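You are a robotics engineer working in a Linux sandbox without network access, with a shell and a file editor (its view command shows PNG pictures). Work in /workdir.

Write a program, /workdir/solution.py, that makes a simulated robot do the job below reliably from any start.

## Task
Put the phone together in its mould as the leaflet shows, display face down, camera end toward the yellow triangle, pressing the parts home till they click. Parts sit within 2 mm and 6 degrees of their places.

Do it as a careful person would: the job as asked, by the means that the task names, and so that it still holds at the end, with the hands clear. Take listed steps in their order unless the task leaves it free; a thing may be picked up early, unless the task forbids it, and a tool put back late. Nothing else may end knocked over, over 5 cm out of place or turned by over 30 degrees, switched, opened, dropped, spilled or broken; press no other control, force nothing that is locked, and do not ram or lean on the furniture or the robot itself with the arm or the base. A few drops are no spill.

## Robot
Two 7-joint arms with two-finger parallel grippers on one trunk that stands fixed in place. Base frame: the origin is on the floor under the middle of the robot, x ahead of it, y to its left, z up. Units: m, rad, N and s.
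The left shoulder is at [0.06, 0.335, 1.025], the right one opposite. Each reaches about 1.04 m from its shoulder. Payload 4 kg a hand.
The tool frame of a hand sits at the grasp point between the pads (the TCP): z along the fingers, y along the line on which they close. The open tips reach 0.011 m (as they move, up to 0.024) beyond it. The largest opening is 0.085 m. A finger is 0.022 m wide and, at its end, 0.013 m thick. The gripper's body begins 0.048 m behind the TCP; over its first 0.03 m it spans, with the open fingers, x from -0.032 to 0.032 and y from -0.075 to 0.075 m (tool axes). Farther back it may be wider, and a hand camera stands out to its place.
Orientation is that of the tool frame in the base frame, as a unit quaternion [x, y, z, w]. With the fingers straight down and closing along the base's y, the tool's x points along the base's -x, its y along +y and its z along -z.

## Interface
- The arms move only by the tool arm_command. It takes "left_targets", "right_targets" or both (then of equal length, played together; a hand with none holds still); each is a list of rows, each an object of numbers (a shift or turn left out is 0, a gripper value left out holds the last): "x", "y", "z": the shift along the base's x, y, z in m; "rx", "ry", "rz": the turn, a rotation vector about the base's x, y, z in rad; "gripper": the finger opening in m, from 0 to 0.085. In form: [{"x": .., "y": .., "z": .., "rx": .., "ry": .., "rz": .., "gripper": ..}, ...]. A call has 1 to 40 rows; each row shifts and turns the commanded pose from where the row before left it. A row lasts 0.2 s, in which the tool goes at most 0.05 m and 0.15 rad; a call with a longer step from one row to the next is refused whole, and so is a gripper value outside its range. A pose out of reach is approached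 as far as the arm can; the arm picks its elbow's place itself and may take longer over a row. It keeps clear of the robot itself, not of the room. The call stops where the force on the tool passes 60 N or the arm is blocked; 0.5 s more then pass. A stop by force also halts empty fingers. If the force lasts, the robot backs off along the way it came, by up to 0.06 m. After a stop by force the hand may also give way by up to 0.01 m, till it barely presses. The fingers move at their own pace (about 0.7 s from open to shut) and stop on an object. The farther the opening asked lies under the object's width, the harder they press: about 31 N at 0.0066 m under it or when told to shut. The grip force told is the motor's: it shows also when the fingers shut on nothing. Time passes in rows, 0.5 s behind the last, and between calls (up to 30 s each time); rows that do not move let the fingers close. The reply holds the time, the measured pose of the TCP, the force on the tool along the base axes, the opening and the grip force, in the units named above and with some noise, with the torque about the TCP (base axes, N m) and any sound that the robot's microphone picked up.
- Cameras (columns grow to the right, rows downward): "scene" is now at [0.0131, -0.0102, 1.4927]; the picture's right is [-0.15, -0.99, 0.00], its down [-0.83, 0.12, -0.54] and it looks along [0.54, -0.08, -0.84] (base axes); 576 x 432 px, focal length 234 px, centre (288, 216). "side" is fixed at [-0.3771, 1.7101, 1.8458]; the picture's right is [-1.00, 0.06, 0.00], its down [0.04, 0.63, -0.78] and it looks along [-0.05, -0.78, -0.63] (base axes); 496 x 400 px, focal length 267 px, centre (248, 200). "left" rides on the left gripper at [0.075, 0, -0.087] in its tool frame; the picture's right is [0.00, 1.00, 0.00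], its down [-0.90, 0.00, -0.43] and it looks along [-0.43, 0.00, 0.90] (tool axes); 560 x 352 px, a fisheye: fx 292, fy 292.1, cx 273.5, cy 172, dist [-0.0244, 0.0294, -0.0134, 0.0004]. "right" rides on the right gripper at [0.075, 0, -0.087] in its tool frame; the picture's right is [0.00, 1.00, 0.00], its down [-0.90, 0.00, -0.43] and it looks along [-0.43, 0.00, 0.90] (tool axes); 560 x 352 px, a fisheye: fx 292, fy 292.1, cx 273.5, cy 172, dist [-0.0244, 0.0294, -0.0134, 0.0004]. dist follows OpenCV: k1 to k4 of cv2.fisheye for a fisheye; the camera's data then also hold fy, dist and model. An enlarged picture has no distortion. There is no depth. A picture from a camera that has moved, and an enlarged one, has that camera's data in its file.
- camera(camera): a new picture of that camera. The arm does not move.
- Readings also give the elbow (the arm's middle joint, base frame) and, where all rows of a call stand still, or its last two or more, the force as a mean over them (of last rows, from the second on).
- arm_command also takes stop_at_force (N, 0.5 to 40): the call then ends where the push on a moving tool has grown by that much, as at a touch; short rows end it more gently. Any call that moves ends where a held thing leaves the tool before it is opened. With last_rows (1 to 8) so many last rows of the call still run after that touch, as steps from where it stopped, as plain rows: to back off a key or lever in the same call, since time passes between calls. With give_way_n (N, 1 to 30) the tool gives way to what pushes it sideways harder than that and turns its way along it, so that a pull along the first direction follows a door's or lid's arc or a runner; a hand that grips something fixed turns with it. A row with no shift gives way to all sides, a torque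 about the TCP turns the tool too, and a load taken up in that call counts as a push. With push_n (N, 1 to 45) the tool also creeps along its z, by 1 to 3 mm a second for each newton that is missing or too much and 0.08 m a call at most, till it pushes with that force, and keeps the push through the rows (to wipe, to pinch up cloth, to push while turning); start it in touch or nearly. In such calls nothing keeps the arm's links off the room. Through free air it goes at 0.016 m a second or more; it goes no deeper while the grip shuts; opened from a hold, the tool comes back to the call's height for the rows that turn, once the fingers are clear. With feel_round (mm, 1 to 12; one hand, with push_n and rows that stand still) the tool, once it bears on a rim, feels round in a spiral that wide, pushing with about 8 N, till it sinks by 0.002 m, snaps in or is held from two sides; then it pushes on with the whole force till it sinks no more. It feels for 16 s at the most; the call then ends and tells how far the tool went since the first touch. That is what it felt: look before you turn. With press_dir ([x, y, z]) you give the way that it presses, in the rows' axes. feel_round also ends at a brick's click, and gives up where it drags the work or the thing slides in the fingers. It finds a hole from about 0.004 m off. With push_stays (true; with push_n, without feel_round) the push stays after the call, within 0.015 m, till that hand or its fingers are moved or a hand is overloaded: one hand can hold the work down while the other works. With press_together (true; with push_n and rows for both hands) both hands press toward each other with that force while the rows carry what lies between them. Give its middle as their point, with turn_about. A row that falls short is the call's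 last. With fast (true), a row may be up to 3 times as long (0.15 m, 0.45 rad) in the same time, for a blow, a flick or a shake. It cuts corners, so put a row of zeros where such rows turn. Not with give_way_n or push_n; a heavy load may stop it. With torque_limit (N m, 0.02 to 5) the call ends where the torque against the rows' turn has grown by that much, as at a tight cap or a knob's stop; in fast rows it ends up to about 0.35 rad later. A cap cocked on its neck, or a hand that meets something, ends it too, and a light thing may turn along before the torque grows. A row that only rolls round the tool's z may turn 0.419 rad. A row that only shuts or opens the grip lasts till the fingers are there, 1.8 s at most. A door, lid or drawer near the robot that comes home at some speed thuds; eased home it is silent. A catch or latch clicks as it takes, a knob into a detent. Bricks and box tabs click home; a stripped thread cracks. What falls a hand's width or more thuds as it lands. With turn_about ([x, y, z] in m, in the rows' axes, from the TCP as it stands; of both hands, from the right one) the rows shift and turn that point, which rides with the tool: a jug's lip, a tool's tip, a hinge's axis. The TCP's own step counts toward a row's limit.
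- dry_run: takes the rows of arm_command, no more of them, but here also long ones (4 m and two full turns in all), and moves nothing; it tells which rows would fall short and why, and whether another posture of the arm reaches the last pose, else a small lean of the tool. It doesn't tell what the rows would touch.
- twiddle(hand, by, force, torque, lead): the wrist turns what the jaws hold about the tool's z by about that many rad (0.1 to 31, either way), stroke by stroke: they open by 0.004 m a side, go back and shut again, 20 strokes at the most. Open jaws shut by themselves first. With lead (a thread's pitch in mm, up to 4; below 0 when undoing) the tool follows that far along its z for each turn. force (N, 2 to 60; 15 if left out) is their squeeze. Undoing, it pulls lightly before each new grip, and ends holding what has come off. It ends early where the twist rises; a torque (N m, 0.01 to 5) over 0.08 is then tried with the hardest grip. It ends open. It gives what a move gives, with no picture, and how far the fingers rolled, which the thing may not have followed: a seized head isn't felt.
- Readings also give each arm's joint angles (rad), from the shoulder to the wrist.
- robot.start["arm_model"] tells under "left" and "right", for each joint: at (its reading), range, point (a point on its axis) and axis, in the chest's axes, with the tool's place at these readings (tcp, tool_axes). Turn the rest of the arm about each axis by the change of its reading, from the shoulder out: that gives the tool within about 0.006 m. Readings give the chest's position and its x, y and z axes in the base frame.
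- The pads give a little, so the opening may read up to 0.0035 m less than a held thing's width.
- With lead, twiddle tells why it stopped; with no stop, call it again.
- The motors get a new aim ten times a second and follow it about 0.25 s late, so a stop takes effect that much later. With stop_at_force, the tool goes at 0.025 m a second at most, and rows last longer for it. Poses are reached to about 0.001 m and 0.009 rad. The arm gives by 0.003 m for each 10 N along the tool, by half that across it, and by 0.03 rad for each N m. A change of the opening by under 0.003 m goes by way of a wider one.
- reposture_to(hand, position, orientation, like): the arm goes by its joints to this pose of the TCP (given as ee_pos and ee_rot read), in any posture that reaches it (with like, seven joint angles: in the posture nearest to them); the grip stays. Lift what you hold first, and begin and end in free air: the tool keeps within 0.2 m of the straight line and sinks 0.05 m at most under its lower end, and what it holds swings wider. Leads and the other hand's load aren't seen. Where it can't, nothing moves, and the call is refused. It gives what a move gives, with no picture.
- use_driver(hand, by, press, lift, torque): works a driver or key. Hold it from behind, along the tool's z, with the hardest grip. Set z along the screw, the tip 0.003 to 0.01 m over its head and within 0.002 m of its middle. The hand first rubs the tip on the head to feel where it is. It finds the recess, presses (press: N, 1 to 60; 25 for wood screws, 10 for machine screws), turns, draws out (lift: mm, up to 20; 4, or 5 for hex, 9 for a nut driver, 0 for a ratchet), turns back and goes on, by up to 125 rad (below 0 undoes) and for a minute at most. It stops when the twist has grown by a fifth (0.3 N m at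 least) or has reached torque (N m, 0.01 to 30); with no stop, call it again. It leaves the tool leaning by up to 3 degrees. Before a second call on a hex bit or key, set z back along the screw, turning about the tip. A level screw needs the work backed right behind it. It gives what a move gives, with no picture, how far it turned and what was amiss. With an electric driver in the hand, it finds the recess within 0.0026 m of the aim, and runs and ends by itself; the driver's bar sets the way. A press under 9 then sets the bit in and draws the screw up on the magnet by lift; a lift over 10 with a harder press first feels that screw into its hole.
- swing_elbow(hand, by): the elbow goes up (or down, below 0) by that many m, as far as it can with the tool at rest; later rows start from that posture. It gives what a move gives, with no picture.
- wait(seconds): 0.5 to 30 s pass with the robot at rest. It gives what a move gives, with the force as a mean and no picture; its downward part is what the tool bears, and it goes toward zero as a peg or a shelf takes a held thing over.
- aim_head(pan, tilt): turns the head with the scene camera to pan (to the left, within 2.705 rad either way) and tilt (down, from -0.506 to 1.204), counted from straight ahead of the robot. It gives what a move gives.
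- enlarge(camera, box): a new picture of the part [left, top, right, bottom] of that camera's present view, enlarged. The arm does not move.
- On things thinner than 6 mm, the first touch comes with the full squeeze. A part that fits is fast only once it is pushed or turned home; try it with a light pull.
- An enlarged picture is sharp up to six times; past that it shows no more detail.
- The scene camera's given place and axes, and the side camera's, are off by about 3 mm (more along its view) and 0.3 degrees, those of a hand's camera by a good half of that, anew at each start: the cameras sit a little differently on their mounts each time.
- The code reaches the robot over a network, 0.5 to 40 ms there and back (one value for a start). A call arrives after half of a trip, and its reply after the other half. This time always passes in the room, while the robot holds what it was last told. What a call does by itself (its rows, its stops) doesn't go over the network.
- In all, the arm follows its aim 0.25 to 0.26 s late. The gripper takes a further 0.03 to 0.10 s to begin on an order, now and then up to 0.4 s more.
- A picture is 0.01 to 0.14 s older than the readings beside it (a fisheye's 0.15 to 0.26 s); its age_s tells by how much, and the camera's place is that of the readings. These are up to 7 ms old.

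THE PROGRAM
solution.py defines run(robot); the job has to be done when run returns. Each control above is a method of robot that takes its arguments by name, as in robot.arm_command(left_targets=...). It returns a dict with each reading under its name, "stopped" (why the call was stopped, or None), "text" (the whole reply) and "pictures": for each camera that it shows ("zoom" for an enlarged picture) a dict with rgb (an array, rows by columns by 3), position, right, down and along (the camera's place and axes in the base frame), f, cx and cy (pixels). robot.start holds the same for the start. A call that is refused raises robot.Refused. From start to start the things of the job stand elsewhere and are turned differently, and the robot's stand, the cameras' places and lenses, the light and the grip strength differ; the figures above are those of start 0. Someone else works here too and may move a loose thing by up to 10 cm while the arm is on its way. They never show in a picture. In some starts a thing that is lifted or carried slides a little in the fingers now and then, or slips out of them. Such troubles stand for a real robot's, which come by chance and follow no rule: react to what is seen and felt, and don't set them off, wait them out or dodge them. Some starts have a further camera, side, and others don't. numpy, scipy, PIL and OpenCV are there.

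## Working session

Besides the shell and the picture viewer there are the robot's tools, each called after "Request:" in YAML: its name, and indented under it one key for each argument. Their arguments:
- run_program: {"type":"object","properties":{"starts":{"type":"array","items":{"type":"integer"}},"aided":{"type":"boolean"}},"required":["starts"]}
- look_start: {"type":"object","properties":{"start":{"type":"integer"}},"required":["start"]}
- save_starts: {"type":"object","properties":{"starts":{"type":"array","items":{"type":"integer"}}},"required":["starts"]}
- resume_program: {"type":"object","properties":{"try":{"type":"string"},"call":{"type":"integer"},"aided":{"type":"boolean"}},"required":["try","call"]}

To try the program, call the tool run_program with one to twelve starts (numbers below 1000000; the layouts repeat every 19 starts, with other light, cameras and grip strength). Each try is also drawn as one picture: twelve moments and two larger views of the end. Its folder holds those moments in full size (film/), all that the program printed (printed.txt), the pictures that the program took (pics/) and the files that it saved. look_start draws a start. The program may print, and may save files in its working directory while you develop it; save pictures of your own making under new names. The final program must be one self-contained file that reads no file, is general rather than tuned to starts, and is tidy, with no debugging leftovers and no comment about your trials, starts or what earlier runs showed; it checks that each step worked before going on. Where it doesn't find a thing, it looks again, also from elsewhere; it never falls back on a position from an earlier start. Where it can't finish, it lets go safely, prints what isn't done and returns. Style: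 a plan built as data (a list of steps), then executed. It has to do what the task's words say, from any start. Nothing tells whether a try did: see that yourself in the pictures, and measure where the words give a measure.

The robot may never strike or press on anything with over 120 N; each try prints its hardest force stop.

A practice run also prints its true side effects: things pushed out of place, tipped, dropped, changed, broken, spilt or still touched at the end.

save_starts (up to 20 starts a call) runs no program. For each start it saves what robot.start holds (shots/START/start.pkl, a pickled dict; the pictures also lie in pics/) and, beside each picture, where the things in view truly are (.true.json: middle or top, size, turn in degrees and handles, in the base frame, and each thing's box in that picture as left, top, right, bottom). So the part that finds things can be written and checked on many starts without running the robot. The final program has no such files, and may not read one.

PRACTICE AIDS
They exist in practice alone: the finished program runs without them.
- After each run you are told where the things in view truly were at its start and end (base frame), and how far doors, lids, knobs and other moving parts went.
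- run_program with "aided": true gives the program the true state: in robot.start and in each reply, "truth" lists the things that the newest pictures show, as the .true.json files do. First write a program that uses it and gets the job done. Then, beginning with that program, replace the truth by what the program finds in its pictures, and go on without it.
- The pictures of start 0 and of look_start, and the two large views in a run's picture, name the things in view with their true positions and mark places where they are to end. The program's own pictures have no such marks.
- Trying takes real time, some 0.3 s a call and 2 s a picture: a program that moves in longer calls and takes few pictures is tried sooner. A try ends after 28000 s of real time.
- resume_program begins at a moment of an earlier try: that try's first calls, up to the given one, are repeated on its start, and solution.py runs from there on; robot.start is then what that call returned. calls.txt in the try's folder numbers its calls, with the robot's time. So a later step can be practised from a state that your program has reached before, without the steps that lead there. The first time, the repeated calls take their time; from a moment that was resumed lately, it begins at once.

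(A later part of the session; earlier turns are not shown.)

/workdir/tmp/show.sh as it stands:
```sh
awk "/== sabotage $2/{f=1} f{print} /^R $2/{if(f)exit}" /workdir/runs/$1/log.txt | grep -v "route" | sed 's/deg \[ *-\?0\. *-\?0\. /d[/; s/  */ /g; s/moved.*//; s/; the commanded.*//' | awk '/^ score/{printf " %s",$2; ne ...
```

```bash
cd /workdir; sh tmp/show.sh 050_start0 "charging board" 250 | grep -v " locate \|likeliest\| tri \| inspect "; sh tmp/show.sh 050_start2 "main board" 250 | grep -v " locate \|likeliest\| tri \| inspect "
```

```text
== sabotage charging board
 [313] find(8): FOUND roll 0.0 spin 0.0 [101.12 77.7 -5. ] [-0. -0. 1.27]
 [313] ways(0): WAYS 4.0 b3.0 x [ 0. -10.5 0.6 8.8 0. 5. ] tilt 0.00 | 3.0 b3.8 y [ 0. -0.08 -2. 21.65 0. 5. ] tilt 0.00 | 2.9 b3.8 y [-3.35 -0.08 -2. 21.65 0. 5. ] tilt 0.00
 [322] settle(7): 0.0 miss [-0.67 -0.31 0.16] [-2. -2. -1.] tips [101.04 67.87 0.98] w=17.3 gf=0.0 F=[ 0.7 -0.8 0.1]
 [328] settle(5): 0.0 miss [0.33 0.28 0.06] [ 6. 2. -1.] tips [101.64 66.87 -4.42] w=17.3 gf=0.0 F=[ 0. -1.2 1.4]
 [329] grip(1): tips [101.34 67.22 -3.56] w=8.6 gf=15.6 F=[ 0.3 -0.5 2.6]
 ov118 in_hand charging board s=0.84 at [100.75 78.1 23.3 ] deg [ 0. -0.14 1.3 ] 
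 ov119 in_hand charging board s=0.84 at [100.75 78.11 23.3 ] deg [ 0.01 -0.15 1.3 ] 
 [335] arm_command ['stopped in row 7 (right hand): the force on the tool changed by as much as was asked
 [336] grip(1): tips [42.69 -2.98 5.62] w=12.0 gf=0.3 F=[0. 0.8 2.1]
== 9 charging board (call 337)
 [353] find(16): FOUND roll 0.0 spin 0.0 [ 41.24 7.73 -10.8 ] [-0. -0. 5.41]
 SEEN [(array([42., 8., -9.]), -85.0, 0)]
 [353] ways(0): WAYS 2.9 b3.0 y [ 4. -7.35 0.6 7.1 0. 2. ] tilt 0.00 | 2.8 b3.0 y [ 8. -7.35 0.6 7.1 0. 2. ] tilt 0.00 | -1.3 b1.8 y [ 3.35 -0.07 -2. 21.65 0. 5. ] tilt 0.00
 [359] settle(3): 1.1 miss [-0.29 -0.18 -1.07] [-0. 0. 7.] tips [45.73 1.08 -9.16] w=8.9 gf=0.1 F=[ 0.1 -0.4 2.6]
 [360] grip(1): tips [45.53 1.51 -7.26] w=0.0 gf=21.4 F=[ 0. -0.3 5.5]
 [361] grip(1): tips [45.2 2.61 -7.11] w=6.4 gf=1.1 F=[1. 0.6 2.4]
charging board: the fingers did not close on it
 [379] find(16): FOUND roll 0.0 spin 0.0 [ 41.76 10.05 -10.8 ] [-0. -0. 5.72]
 SEEN [(array([42., 10., -9.]), -84.0, 0)]
 [379] ways(0): WAYS 2.1 b3.0 y [ 4. -7.35 0.6 7.1 0. 2. ] tilt 0.00 | 2.0 b3.0 y [ 8. -7.35 0.6 7.1 0. 2. ] tilt 0.00 | -1.6 b1.8 y [ 3.35 -0.07 -2. 21.65 0. 5. ] tilt 0.00
 [383] settle(2): 0.0 miss [ 0.12 -0.51 -0.37] [-3. 6. -3.] tips [45.96 3.02 -4.35] w=7.9 gf=0.1 F=[-0.7 -0.2 0.1]
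 [385] settle(1): 1.0 miss [-0.25 0. -0.97] [ 2. -4. 1.] tips [46.47 3.38 -9.25] w=7.9 gf=0.0 F=[-0.9 0.1 3.2]
 [386] grip(1): tips [46.13 3.95 -7.26] w=0.0 gf=21.1 F=[-0.1 -1. 5.7]
 [387] grip(1): tips [46.33 3.68 -7.03] w=3.7 gf=1.1 F=[0.1 0. 1.2]
charging board: the fingers did not close on it
 [405] find(16): FOUND roll 0.0 spin 0.0 [ 41.93 11.13 -10.8 ] [-0. -0. 5.29]
 SEEN [(array([42., 11., -9.]), -85.0, 0)]
 [405] ways(0): WAYS 1.3 b3.0 y [ 4. -7.35 0.6 7.1 0. 2. ] tilt 0.00 | 1.2 b3.0 y [ 8. -7.35 0.6 7.1 0. 2. ] tilt 0.00 | -1.9 b1.8 y [ 3.35 -0.07 -2. 21.65 0. 5. ] tilt 0.00
 [411] settle(3): 1.1 miss [-0.2 0.08 -1.07] [ 2. -4. -3.] tips [46.67 4.38 -9.17] w=9.1 gf=0.0 F=[ 0.1 -0.7 2.6]
 [412] grip(1): tips [45.89 4.89 -7.16] w=0.0 gf=20.9 F=[ 0.2 -0.6 5.6]
 [413] grip(1): tips [45.96 4.58 -7.1 ] w=5.8 gf=0.1 F=[-0.7 0.2 -0.3]
charging board: the fingers did not close on it
 [431] find(16): FOUND roll 0.0 spin 0.0 [ 41.06 11.62 -10.8 ] [-0. 0. 5.52]
 SEEN [(array([41., 11., -9.]), -85.0, 0)]
 [431] ways(0): WAYS 0.5 b3.0 y [ 4. -7.35 0.6 7.1 0. 2. ] tilt 0.00 | 0.4 b3.0 y [ 8. -7.35 0.6 7.1 0. 2. ] tilt 0.00 | -2.2 b1.8 y [ 3.35 -0.07 -2. 21.65 0. 5. ] tilt 0.00
 [436] settle(2): 1.1 miss [ 0.23 0.29 -1.07] [ 4. -1. 1.] tips [46.04 4.46 -9.18] w=10.1 gf=0.2 F=[ 1.4 -0.2 3. ]
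 [437] grip(1): tips [45.62 4.72 -7.37] w=0.2 gf=20.6 F=[-0.6 0.9 6.1]
 [438] grip(1): tips [45.96 4.09 -6.9 ] w=5.9 gf=0.0 F=[ 0.3 -0.2 0. ]
charging board: the fingers did not close on it
 [456] find(16): FOUND roll 0.0 spin 0.0 [ 41.4 10.82 -10.8 ] [-0. -0. 5.29]
 SEEN [(array([42., 11., -9.]), -85.0, 0)]
 [456] ways(0): WAYS -0.3 b3.0 y [ 4. -7.35 0.6 7.1 0. 2. ] tilt 0.00 | -0.4 b3.0 y [ 8. -7.35 0.6 7.1 0. 2. ] tilt 0.00 | -2.5 b1.8 y [ 6.7 -0.07 -2. 21.65 0. 5. ] tilt 0.00
 [456] ways(0): WAYS 1.7 b3.0 y [ 0. -7.35 0.6 7.1 0. 2. ] tilt 0.00 | 1.7 b3.0 y [ 4. -7.35 0.6 7.1 0. 2. ] tilt 0.00 | 1.6 b3.0 y [ 8. -7.35 0.6 7.1 0. 2. ] tilt 0.00
 [456] ways(0): WAYS 1.7 b3.0 y [ 0. -7.35 0.6 7.1 0. 2. ] tilt 0.00 | 1.7 b3.0 y [ 4. -7.35 0.6 7.1 0. 2. ] tilt 0.00 | 1.6 b3.0 y [ 8. -7.35 0.6 7.1 0. 2. ] tilt 0.00
 [456] ways(0): WAYS 1.7 b3.0 y [ 0. -7.35 0.6 7.1 0. 2. ] tilt 0.00 | 1.7 b3.0 y [ 4. -7.35 0.6 7.1 0. 2. ] tilt 0.00 | 1.6 b3.0 y [ 8. -7.35 0.6 7.1 0. 2. ] tilt 0.00
 [456] ways(0): WAYS 1.7 b3.0 y [ 0. -7.35 0.6 7.1 0. 2. ] tilt 0.00 | 1.7 b3.0 y [ 4. -7.35 0.6 7.1 0. 2. ] tilt 0.00 | 1.6 b3.0 y [ 8. -7.35 0.6 7.1 0. 2. ] tilt 0.00
 [456] ways(0): WAYS 1.7 b3.0 y [ 0. -7.35 0.6 7.1 0. 2. ] tilt 0.00 | 1.7 b3.0 y [ 4. -7.35 0.6 7.1 0. 2. ] tilt 0.00 | 1.6 b3.0 y [ 8. -7.35 0.6 7.1 0. 2. ] tilt 0.00
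 [456] ways(0): WAYS 1.6 b3.0 y [ 8. -7.35 0.6 7.1 0. 2. ] tilt 0.00 | -2.6 b1.8 y [10.05 -0.07 -2. 21.65 0. 5. ] tilt 0.00 | -3.2 b0.0 x [ 0. -10.5 0.6 8.8 0. 5. ] tilt 0.00
 [459] grip(1): tips [41.74 -9.45 -3.56] w=0.0 gf=25.4 F=[-0.2 0.4 -0.5]
 [462] settle(3): 0.0 miss [0.75 0.24 0.26] [-0. -6. 2.] tips [ 41.64 -11.55 -3.06] w=0.0 gf=24.6 F=[ 0.2 -0.2 -0.3]
 [463] bear(0): clicks 0 tips [ 41.01 -10.72 -9.26] w=0.0 gf=25.1 F=[0.2 1.6 1.7]
 [468] slide(5): [12.73 -0.01 0. ] tips [40.6 1.52 -8.26] w=0.0 gf=24.7 F=[-0.8 -0.6 3.7]
 [469] make_room(13): MAKE ROOM True
 [485] find(16): FOUND roll 0.0 spin 0.0 [ 40.23 22.68 -10.8 ] [-0. 0. 4.63]
 SEEN [(array([41., 22., -9.]), -85.0, 0)]
 [485] ways(0): WAYS 1.7 b3.0 y [ 4. -7.35 0.6 7.1 0. 2. ] tilt 0.00 | 1.6 b3.0 y [ 8. -7.35 0.6 7.1 0. 2. ] tilt 0.00 | -2.6 b1.8 y [13.4 0. -2. 21.5 0. 5. ] tilt 0.00
 [494] settle(6): 0.7 miss [-0.11 -0.29 -0.67] [0. 0. 2.] tips [44.52 15.78 -9.57] w=9.6 gf=0.0 F=[-0.8 -0.2 3.8]
 [495] grip(1): tips [44.32 16.11 -9.63] w=6.9 gf=26.8 F=[0.1 1.3 3.4]
 ov198 in_hand charging board s=0.72 at [40.9 22.65 21.59] deg [ 1.16 -0.11 4.48] 
 ov199 in_hand charging board s=0.80 at [40.89 22.65 21.6 ] deg [ 2.6 -0.06 4.5 ] 
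 ov200 in_hand charging board s=0.63 at [100.6 78.07 13.77] deg [ 1.09 -0.14 0.67] 
 ov201 in_hand charging board s=0.55 at [100.48 78.06 13.77] deg [ 0.55 -0.15 0.68] 
 [506] settle(2): 0.0 miss [-0.07 -0.29 0.21] [-3. -1. -3.] tips [104.92 70.09 -3.23] w=6.9 gf=26.3 F=[ 0.2 -0.5 0. ]
 [507] grip(1): tips [105.11 69.83 -3.08] w=10.0 gf=0.1 F=[-0.7 -0.1 0.5]
 [508] put_back(9): PUT BACK
 [518] find(10): FOUND roll 0.0 spin 0.0 [100.69 77.79 -5. ] [-0. -0. 0.9]
 SEEN [(array([101., 78., -3.]), -89.0, 0)]
 [518] ways(0): WAYS 2.8 b3.0 x [ 0. -10.5 0.6 8.8 0. 5. ] tilt 0.00 | 1.9 b3.5 x [ 0. 0. -2. 16.8 0.72 5. ] tilt 0.72 | 1.9 b4.8 y [ 0. -0.07 -2. 21.65 0.72 5. ] tilt 0.72
 [525] settle(4): 0.0 miss [-0.33 0.13 -0.14] [ 4. -4. -3.] tips [100.99 67.63 -4.22] w=17.3 gf=0.1 F=[-0.2 0.1 -0.9]
 [526] grip(1): tips [100.79 68.17 -3.66] w=8.8 gf=21.9 F=[-0.2 -0.5 2.6]
 ov211 in_hand charging board s=0.82 at [99.95 77.51 22.3 ] deg [-0.02 -0.11 1.07] 
 ov212 in_hand charging board s=0.79 at [99.9 77.53 22.3 ] deg [-0.02 0.05 1.07] 
 ov213 in_hand charging board s=0.81 at [102.34 77.35 11.96] deg [ 0.31 -0.15 0.5 ] 
 [536] settle(1): 0.0 miss [ 0.37 -0.14 0.19] [ 0. -3. -0.] tips [101.49 67.22 -3.06] w=8.8 gf=22.4 F=[-0.1 0.2 0.4]
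 [537] grip(1): tips [101.69 68.12 -3.09] w=12.1 gf=0.1 F=[0.1 0.1 0. ]
 [538] put_back(8): PUT BACK
 TRUTH [('charging board', [0.582, -0.117, 0.755], -90.0, 0, [0.753, 0.757])]
== done charging board calls 201 real 335s
R charging board OK 201 0 (0) 0 (0) 0 (0) 0 (0) 0 (0) 0 (0) 0 (0)

== sabotage main board
 [551] find(9): FOUND roll 0.0 spin 0.0 [-214.99 62.36 -5. ] [-0. -0. 2.91]
 [551] ways(0): WAYS 4.2 b4.3 x [ 0. -1. -2.4 54. 0. 5. ] tilt 0.00 | 3.0 b3.9 x [ 0. 0. -2. 54. 0. 5.] tilt 0.00 | 3.0 b3.7 y [ 0. 0. -2. 24.6 0. 5. ] tilt 0.00
 [555] settle(1): 0.0 miss [ 0.39 -0.39 0.18] [2. 0. 0.] tips [-215.33 60.97 -5.69] w=62.4 gf=0.0 F=[-0.7 0.2 1.6]
 [556] grip(1): tips [-215.23 60.87 -7.54] w=54.2 gf=14.3 F=[ 0.7 0. -0.2]
 ov297 in_hand main board s=0.72 at [-215.76 62.34 26.7 ] deg [-0.05 1.9 2.68] 
 ov298 in_hand main board s=0.74 at [-215.76 62.33 26.69] deg [-0.06 2.24 2.73] 
 [562] arm_command ['stopped in row 10 (left hand): the force on the tool changed by as much as was asked
 [563] grip(1): tips [-150.77 22.62 -2.14] w=57.9 gf=0.0 F=[ 0.1 0.7 -0.6]
== 4 main board (call 564)
 [575] find(11): FOUND roll 0.0 spin 0.0 [-150.46 24.07 -4.72] [-24.27 -5.43 -17.99]
 SEEN [(array([-150., 24., -3.]), -106.0, 25)]
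 [575] ways(0): WAYS 2.8 b3.5 y [-13.02 0.16 -10.36 22.93 0. 5. ] tilt 0.00 | 2.4 b2.8 y [28.8 0. -2. 24.6 0. 5. ] tilt 0.43 | 2.3 b2.8 y [32. 0. -2. 24.6 0. 5. ] tilt 0.43
 [582] settle(4): 0.4 miss [ 0.25 0.09 -0.41] [3. 2. 0.] tips [-162.81 27.65 -13.07] w=28.2 gf=0.5 F=[-0.9 -0.4 2.6]
 [583] grip(1): tips [-162.99 27.49 -13.13] w=22.1 gf=12.4 F=[-0.4 0.5 3.1]
 ov310 in_hand main board s=0.48 at [-151.05 23.63 31.48] deg [-25.34 -5.42 -18.13] 
 ov311 in_hand main board s=0.56 at [-151.05 23.54 31.52] deg [-26.63 -5.22 -18.23] 
 ov312 in_hand main board s=0.53 at [-150.31 23.77 13.46] deg [-21.49 3.24 -12.71] 
 ov313 in_hand main board s=0.61 at [-150.32 23.68 13.5 ] deg [-22.73 3.38 -12.66] 
 [595] settle(3): 0.0 miss [-0.27 -0.02 0.23] [ 4. -4. 0.] tips [-164. 28. -10.26] w=22.1 gf=12.5 F=[1.1 0.2 1.1]
 [596] grip(1): tips [-163.98 27.58 -10.22] w=24.8 gf=0.1 F=[ 0.4 -0.7 0.4]
 [597] put_back(10): PUT BACK
 [608] find(11): FOUND roll 0.0 spin 0.0 [-149.11 24.55 -5.18] [-24.39 -4.1 -11.48]
 SEEN [(array([-149., 25., -4.]), -100.0, 25)]
 [608] ways(0): WAYS 2.8 b3.1 y [-12.99 0.16 -9.45 22.81 0. 5. ] tilt 0.00 | 2.8 b3.7 x [ 0.42 16.57 -9.95 53.94 0. 5. ] tilt 0.00 | 2.5 b2.7 y [-16.23 0.16 -9.81 22.81 0. 5. ] tilt 0.00
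 [614] settle(3): 0.0 miss [-0.15 0.24 -0.31] [ 3. -0. 2.] tips [-161.62 27.19 -13.17] w=28.2 gf=0.1 F=[-0.5 -0.6 -0.2]
 [615] grip(1): tips [-161.62 27.19 -13.1 ] w=22.6 gf=16.5 F=[-0.2 0. 1.2]
 ov325 in_hand main board s=0.71 at [-149.37 24.74 31.17] deg [-24.42 -4.13 -11.51] 
 ov326 in_hand main board s=0.70 at [-150.52 24.28 12.56] deg [-20.87 3.02 -13.57] 
 [626] settle(2): 0.0 miss [ 0.06 0.53 -0.37] [ 3. -2. 3.] tips [-163.13 27.93 -9.92] w=22.6 gf=16.3 F=[ 1.2 -0.5 0.9]
 [627] grip(1): tips [-163.12 27.82 -9.85] w=25.7 gf=0.1 F=[0. 1. 0.6]
 [628] put_back(9): PUT BACK
 [639] find(11): FOUND roll 0.0 spin 0.0 [-149.68 23.62 -4.84] [-23.98 -4.56 -15.02]
 SEEN [(array([-150., 24., -4.]), -104.0, 24)]
 [639] ways(0): WAYS 2.8 b3.5 y [-13. 0.16 -9.77 22.92 0. 5. ] tilt 0.00 | 2.3 b2.8 y [32. -0. -2. 24.6 0. 5. ] tilt 0.42 | 2.1 b2.5 y [28.8 -0. -2. 24.6 0. 5. ] tilt 0.42
 [643] settle(1): 0.0 miss [-0. -0.04 -0.31] [3. 2. 2.] tips [-162.31 26.85 -13.14] w=28.5 gf=0.2 F=[-1.2 -0.8 1.1]
 [644] grip(1): tips [-162.12 26.49 -13.23] w=19.5 gf=0.1 F=[-0.2 1.2 2.6]
 [645] grip(1): tips [-161.89 26.8 -13.22] w=24.3 gf=0.0 F=[ 0.8 -1. 2. ]
main board: the fingers did not close on it
 [658] find(11): FOUND roll 0.0 spin 0.0 [-150.29 23.56 -5.52] [-25.81 -3.69 -10.03]
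 SEEN [(array([-150., 24., -4.]), -99.0, 26)]
 [658] ways(0): WAYS 2.5 b3.4 x [ 0.4 16.45 -9.97 53.98 0. 5. ] tilt 0.00 | 1.5 b3.5 x [ 0. -6.92 -2. 54. 0.72 5. ] tilt 0.29 | 1.5 b3.7 x [ 0. 6.92 -2. 54. 0.72 5. ] tilt 0.29
 [665] settle(4): 0.0 miss [ 0.02 -0.19 -0.01] [-6. 0. 0.] tips [-147.53 39.74 -12.66] w=59.2 gf=0.0 F=[-0.5 0.5 -0.2]
 [666] grip(1): tips [-147.06 40.13 -12.94] w=53.7 gf=14.1 F=[ 0. -1.6 3.1]
 ov349 in_hand main board s=0.46 at [-149.85 23.75 30.72] deg [-25.96 -5.25 -9.7 ] 
 ov350 in_hand main board s=0.50 at [-149.84 23.75 30.74] deg [-26. -5.69 -9.62] 
 ov351 in_hand main board s=0.53 at [-149.93 24.45 13.95] deg [ -0.88 -7.77 -19.8 ] 
 ov352 in_hand main board s=0.55 at [-149.95 24.35 13.95] deg [ -0.94 -8.18 -19.82] 
 [679] settle(4): 0.4 miss [ 0.37 -0.05 -0.4 ] [ 3. -1. 2.] tips [-145.18 40.76 -3.05] w=53.7 gf=13.4 F=[1.4 1. 3.4]
 [680] grip(1): tips [-145.81 40.49 -3.55] w=56.5 gf=0.0 F=[ 0.1 -0.6 0.3]
 [681] put_back(11): PUT BACK
 [692] find(11): FOUND roll 0.0 spin 0.0 [-150.29 23.3 -5.24] [-24.29 -3.21 -17.82]
 SEEN [(array([-150., 24., -4.]), -107.0, 24)]
 [692] ways(0): WAYS 2.0 b3.1 y [-12.99 0.16 -9.52 22.88 0. 5. ] tilt 0.00 | 1.9 b3.8 x [ 0. -3.46 -2. 54. 0.72 5. ] tilt 0.33 | 1.8 b3.5 x [ 0. -6.92 -2. 54. 0.72 5. ] tilt 0.33
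 [696] settle(1): 0.0 miss [ 0.22 0.26 -0.31] [-2. -1. 0.] tips [-162.42 26.97 -13.14] w=28.5 gf=0.2 F=[ 0.1 0. -0.4]
 [697] grip(1): tips [-162.43 27.07 -13.1 ] w=22.6 gf=16.8 F=[-0.5 0.1 0.5]
 ov364 in_hand main board s=0.60 at [-150.56 23.49 31.71] deg [-24.39 -3.17 -17.72] 
 ov365 in_hand main board s=0.67 at [-150.62 23.41 31.75] deg [-25.6 -2.99 -17.74] 
 ov366 in_hand main board s=0.63 at [-149.54 23.56 13.28] deg [-20.32 3.02 -13.22] 
 ov367 in_hand main board s=0.63 at [-149.6 23.48 13.32] deg [-21.56 3.16 -13.17] 
 [710] settle(4): 0.0 miss [-0.29 0.34 -0.02] [ 1. -2. -6.] tips [-163.05 28.02 -10.08] w=22.6 gf=16.0 F=[0. 0.7 1. ]
 [711] grip(1): tips [-163.22 27.18 -10.82] w=25.6 gf=0.0 F=[-0.4 -0.6 0.3]
 [712] put_back(11): PUT BACK
 [723] find(11): FOUND roll 0.0 spin 0.0 [-149.31 24.95 -6.32] [-33.92 3.22 -11.6 ]
 SEEN [(array([-149., 26., -5.]), -102.0, 34)]
 [723] ways(0): WAYS 2.7 b3.1 x [-0.01 -3.13 -5.97 54.06 0. 5. ] tilt 0.00 | 2.6 b3.1 x [-0.02 -6.26 -3.88 54.05 0. 5. ] tilt 0.00 | 2.6 b3.1 x [-0.02 -9.39 -1.8 54.04 0. 5. ] tilt 0.00
 [729] settle(3): 0.0 miss [ 0.06 -0.45 0.17] [-2. 0. -3.] tips [-150.41 21.83 -1.81] w=59.4 gf=0.1 F=[-0.1 -0.3 0.3]
 [730] grip(1): tips [-149.83 22.06 -1.84] w=54.2 gf=17.1 F=[-0.8 0.1 1.6]
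 [731] grip(1): tips [-149.73 21.76 -1.9 ] w=59.0 gf=0.1 F=[ 0.2 -1.1 0. ]
 [731] settle(0): 0.0 miss [0.13 0.23 0.17] [ 2. 2. -1.] tips [-149.73 21.76 -1.9 ] w=59.0 gf=0.1 F=[ 0.2 -1.1 0. ]
 [732] grip(1): tips [-149.97 21.92 -1.66] w=53.6 gf=13.9 F=[-0.5 -0.9 2.1]
 [733] grip(1): tips [-150.11 21.93 -1.76] w=59.6 gf=0.1 F=[-0.4 0.1 -0.3]
 [733] settle(0): 0.0 miss [-0.04 -0.15 0.17] [-2. 0. -1.] tips [-150.11 21.93 -1.76] w=59.6 gf=0.1 F=[-0.4 0.1 -0.3]
 [734] grip(1): tips [-149.53 22.12 -2.33] w=50.6 gf=0.5 F=[ 0.9 -0.9 2. ]
 ov379 in_hand main board s=0.00 at [-149.83 24.5 29.97] deg [-33.92 3.43 -11.46] 
main board: it is not between the fingers
 [758] find(18): FOUND roll 0.0 spin 0.0 [-147.5 27.43 -13. ] [-0. -0. -3.87]
 SEEN [(array([-147., 28., -12.]), -94.0, 0)]
 [758] ways(0): WAYS -1.9 b1.9 x [-0. 10.38 -2. 54. 0. 5. ] tilt 0.00 | -1.9 b1.9 x [-0. 13.84 -2. 54. 0. 5. ] tilt 0.00 | -2.0 b1.9 x [-0. 17.3 -2. 54. 0. 5. ] tilt 0.00
 [758] make_room(0): MAKE ROOM False
 [762] settle(2): 0.0 miss [-0.37 -0.41 -0.22] [-0. -4. 4.] tips [-147.22 38.15 -7.99] w=59.5 gf=0.0 F=[-0.8 -0.2 -0.2]
 [766] settle(3): 0.0 miss [-0.09 -0.31 -0.12] [0. 2. 0.] tips [-147.11 37.87 -12.49] w=59.5 gf=0.2 F=[ 0.1 1. -0.1]
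 [767] grip(1): tips [-147.33 38.96 -11.17] w=49.3 gf=3.3 F=[-1.1 1.9 5.5]
 [768] grip(1): tips [-147.53 38.75 -10.2 ] w=54.4 gf=0.2 F=[ 0.1 -0.2 -0.1]
main board: the fingers did not close on it
 [788] find(18): FOUND roll 0.0 spin 0.0 [-146.51 28.06 -13. ] [-0. -0. -4.04]
 SEEN [(array([-147., 28., -12.]), -94.0, 0)]
 [788] ways(0): WAYS -2.3 b1.9 x [-0. 17.3 -2. 54. 0. 5. ] tilt 0.00 | -2.7 b1.9 x [-0. 10.38 -2. 54. 0. 5. ] tilt 0.00 | -2.7 b1.9 x [-0. 13.84 -2. 54. 0. 5. ] tilt 0.00
 [788] make_room(0): MAKE ROOM False
 [792] settle(1): 0.0 miss [ 0.15 -0.15 0.28] [-0. -4. 3.] tips [-145.43 45.16 -12.91] w=59.4 gf=0.0 F=[0. 0.2 0.4]
 [793] grip(1): tips [-145.25 45.93 -12.12] w=50.7 gf=1.2 F=[0.7 0.9 3.8]
 [794] grip(1): tips [-145.31 45.73 -10.91] w=55.3 gf=0.0 F=[ 0.4 -0.2 -0.6]
main board: the fingers did not close on it
 TRUTH [('main board', [0.583, 0.131, 0.746], -94.0, 0, [0.745, 0.747])]
== done main board calls 232 real 507s
R main board FAILED the main board could not be put in 232 0 (25) 0 (25) 0 (24) 0 (26) 0 (24) 0 (34) 0 (0) 0 (0)
```

```bash
cd /workdir; ls; wc -l src/*.py
```

```text
body.py
build.sh
exp1.py
lib0.py
pics
runs
shots
solution.py
src
start0
tmp
  226 src/a_models.py
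  252 src/b_vision.py
  238 src/c_arm.py
  795 src/d_job.py
  144 src/dev.py
 1655 total
```

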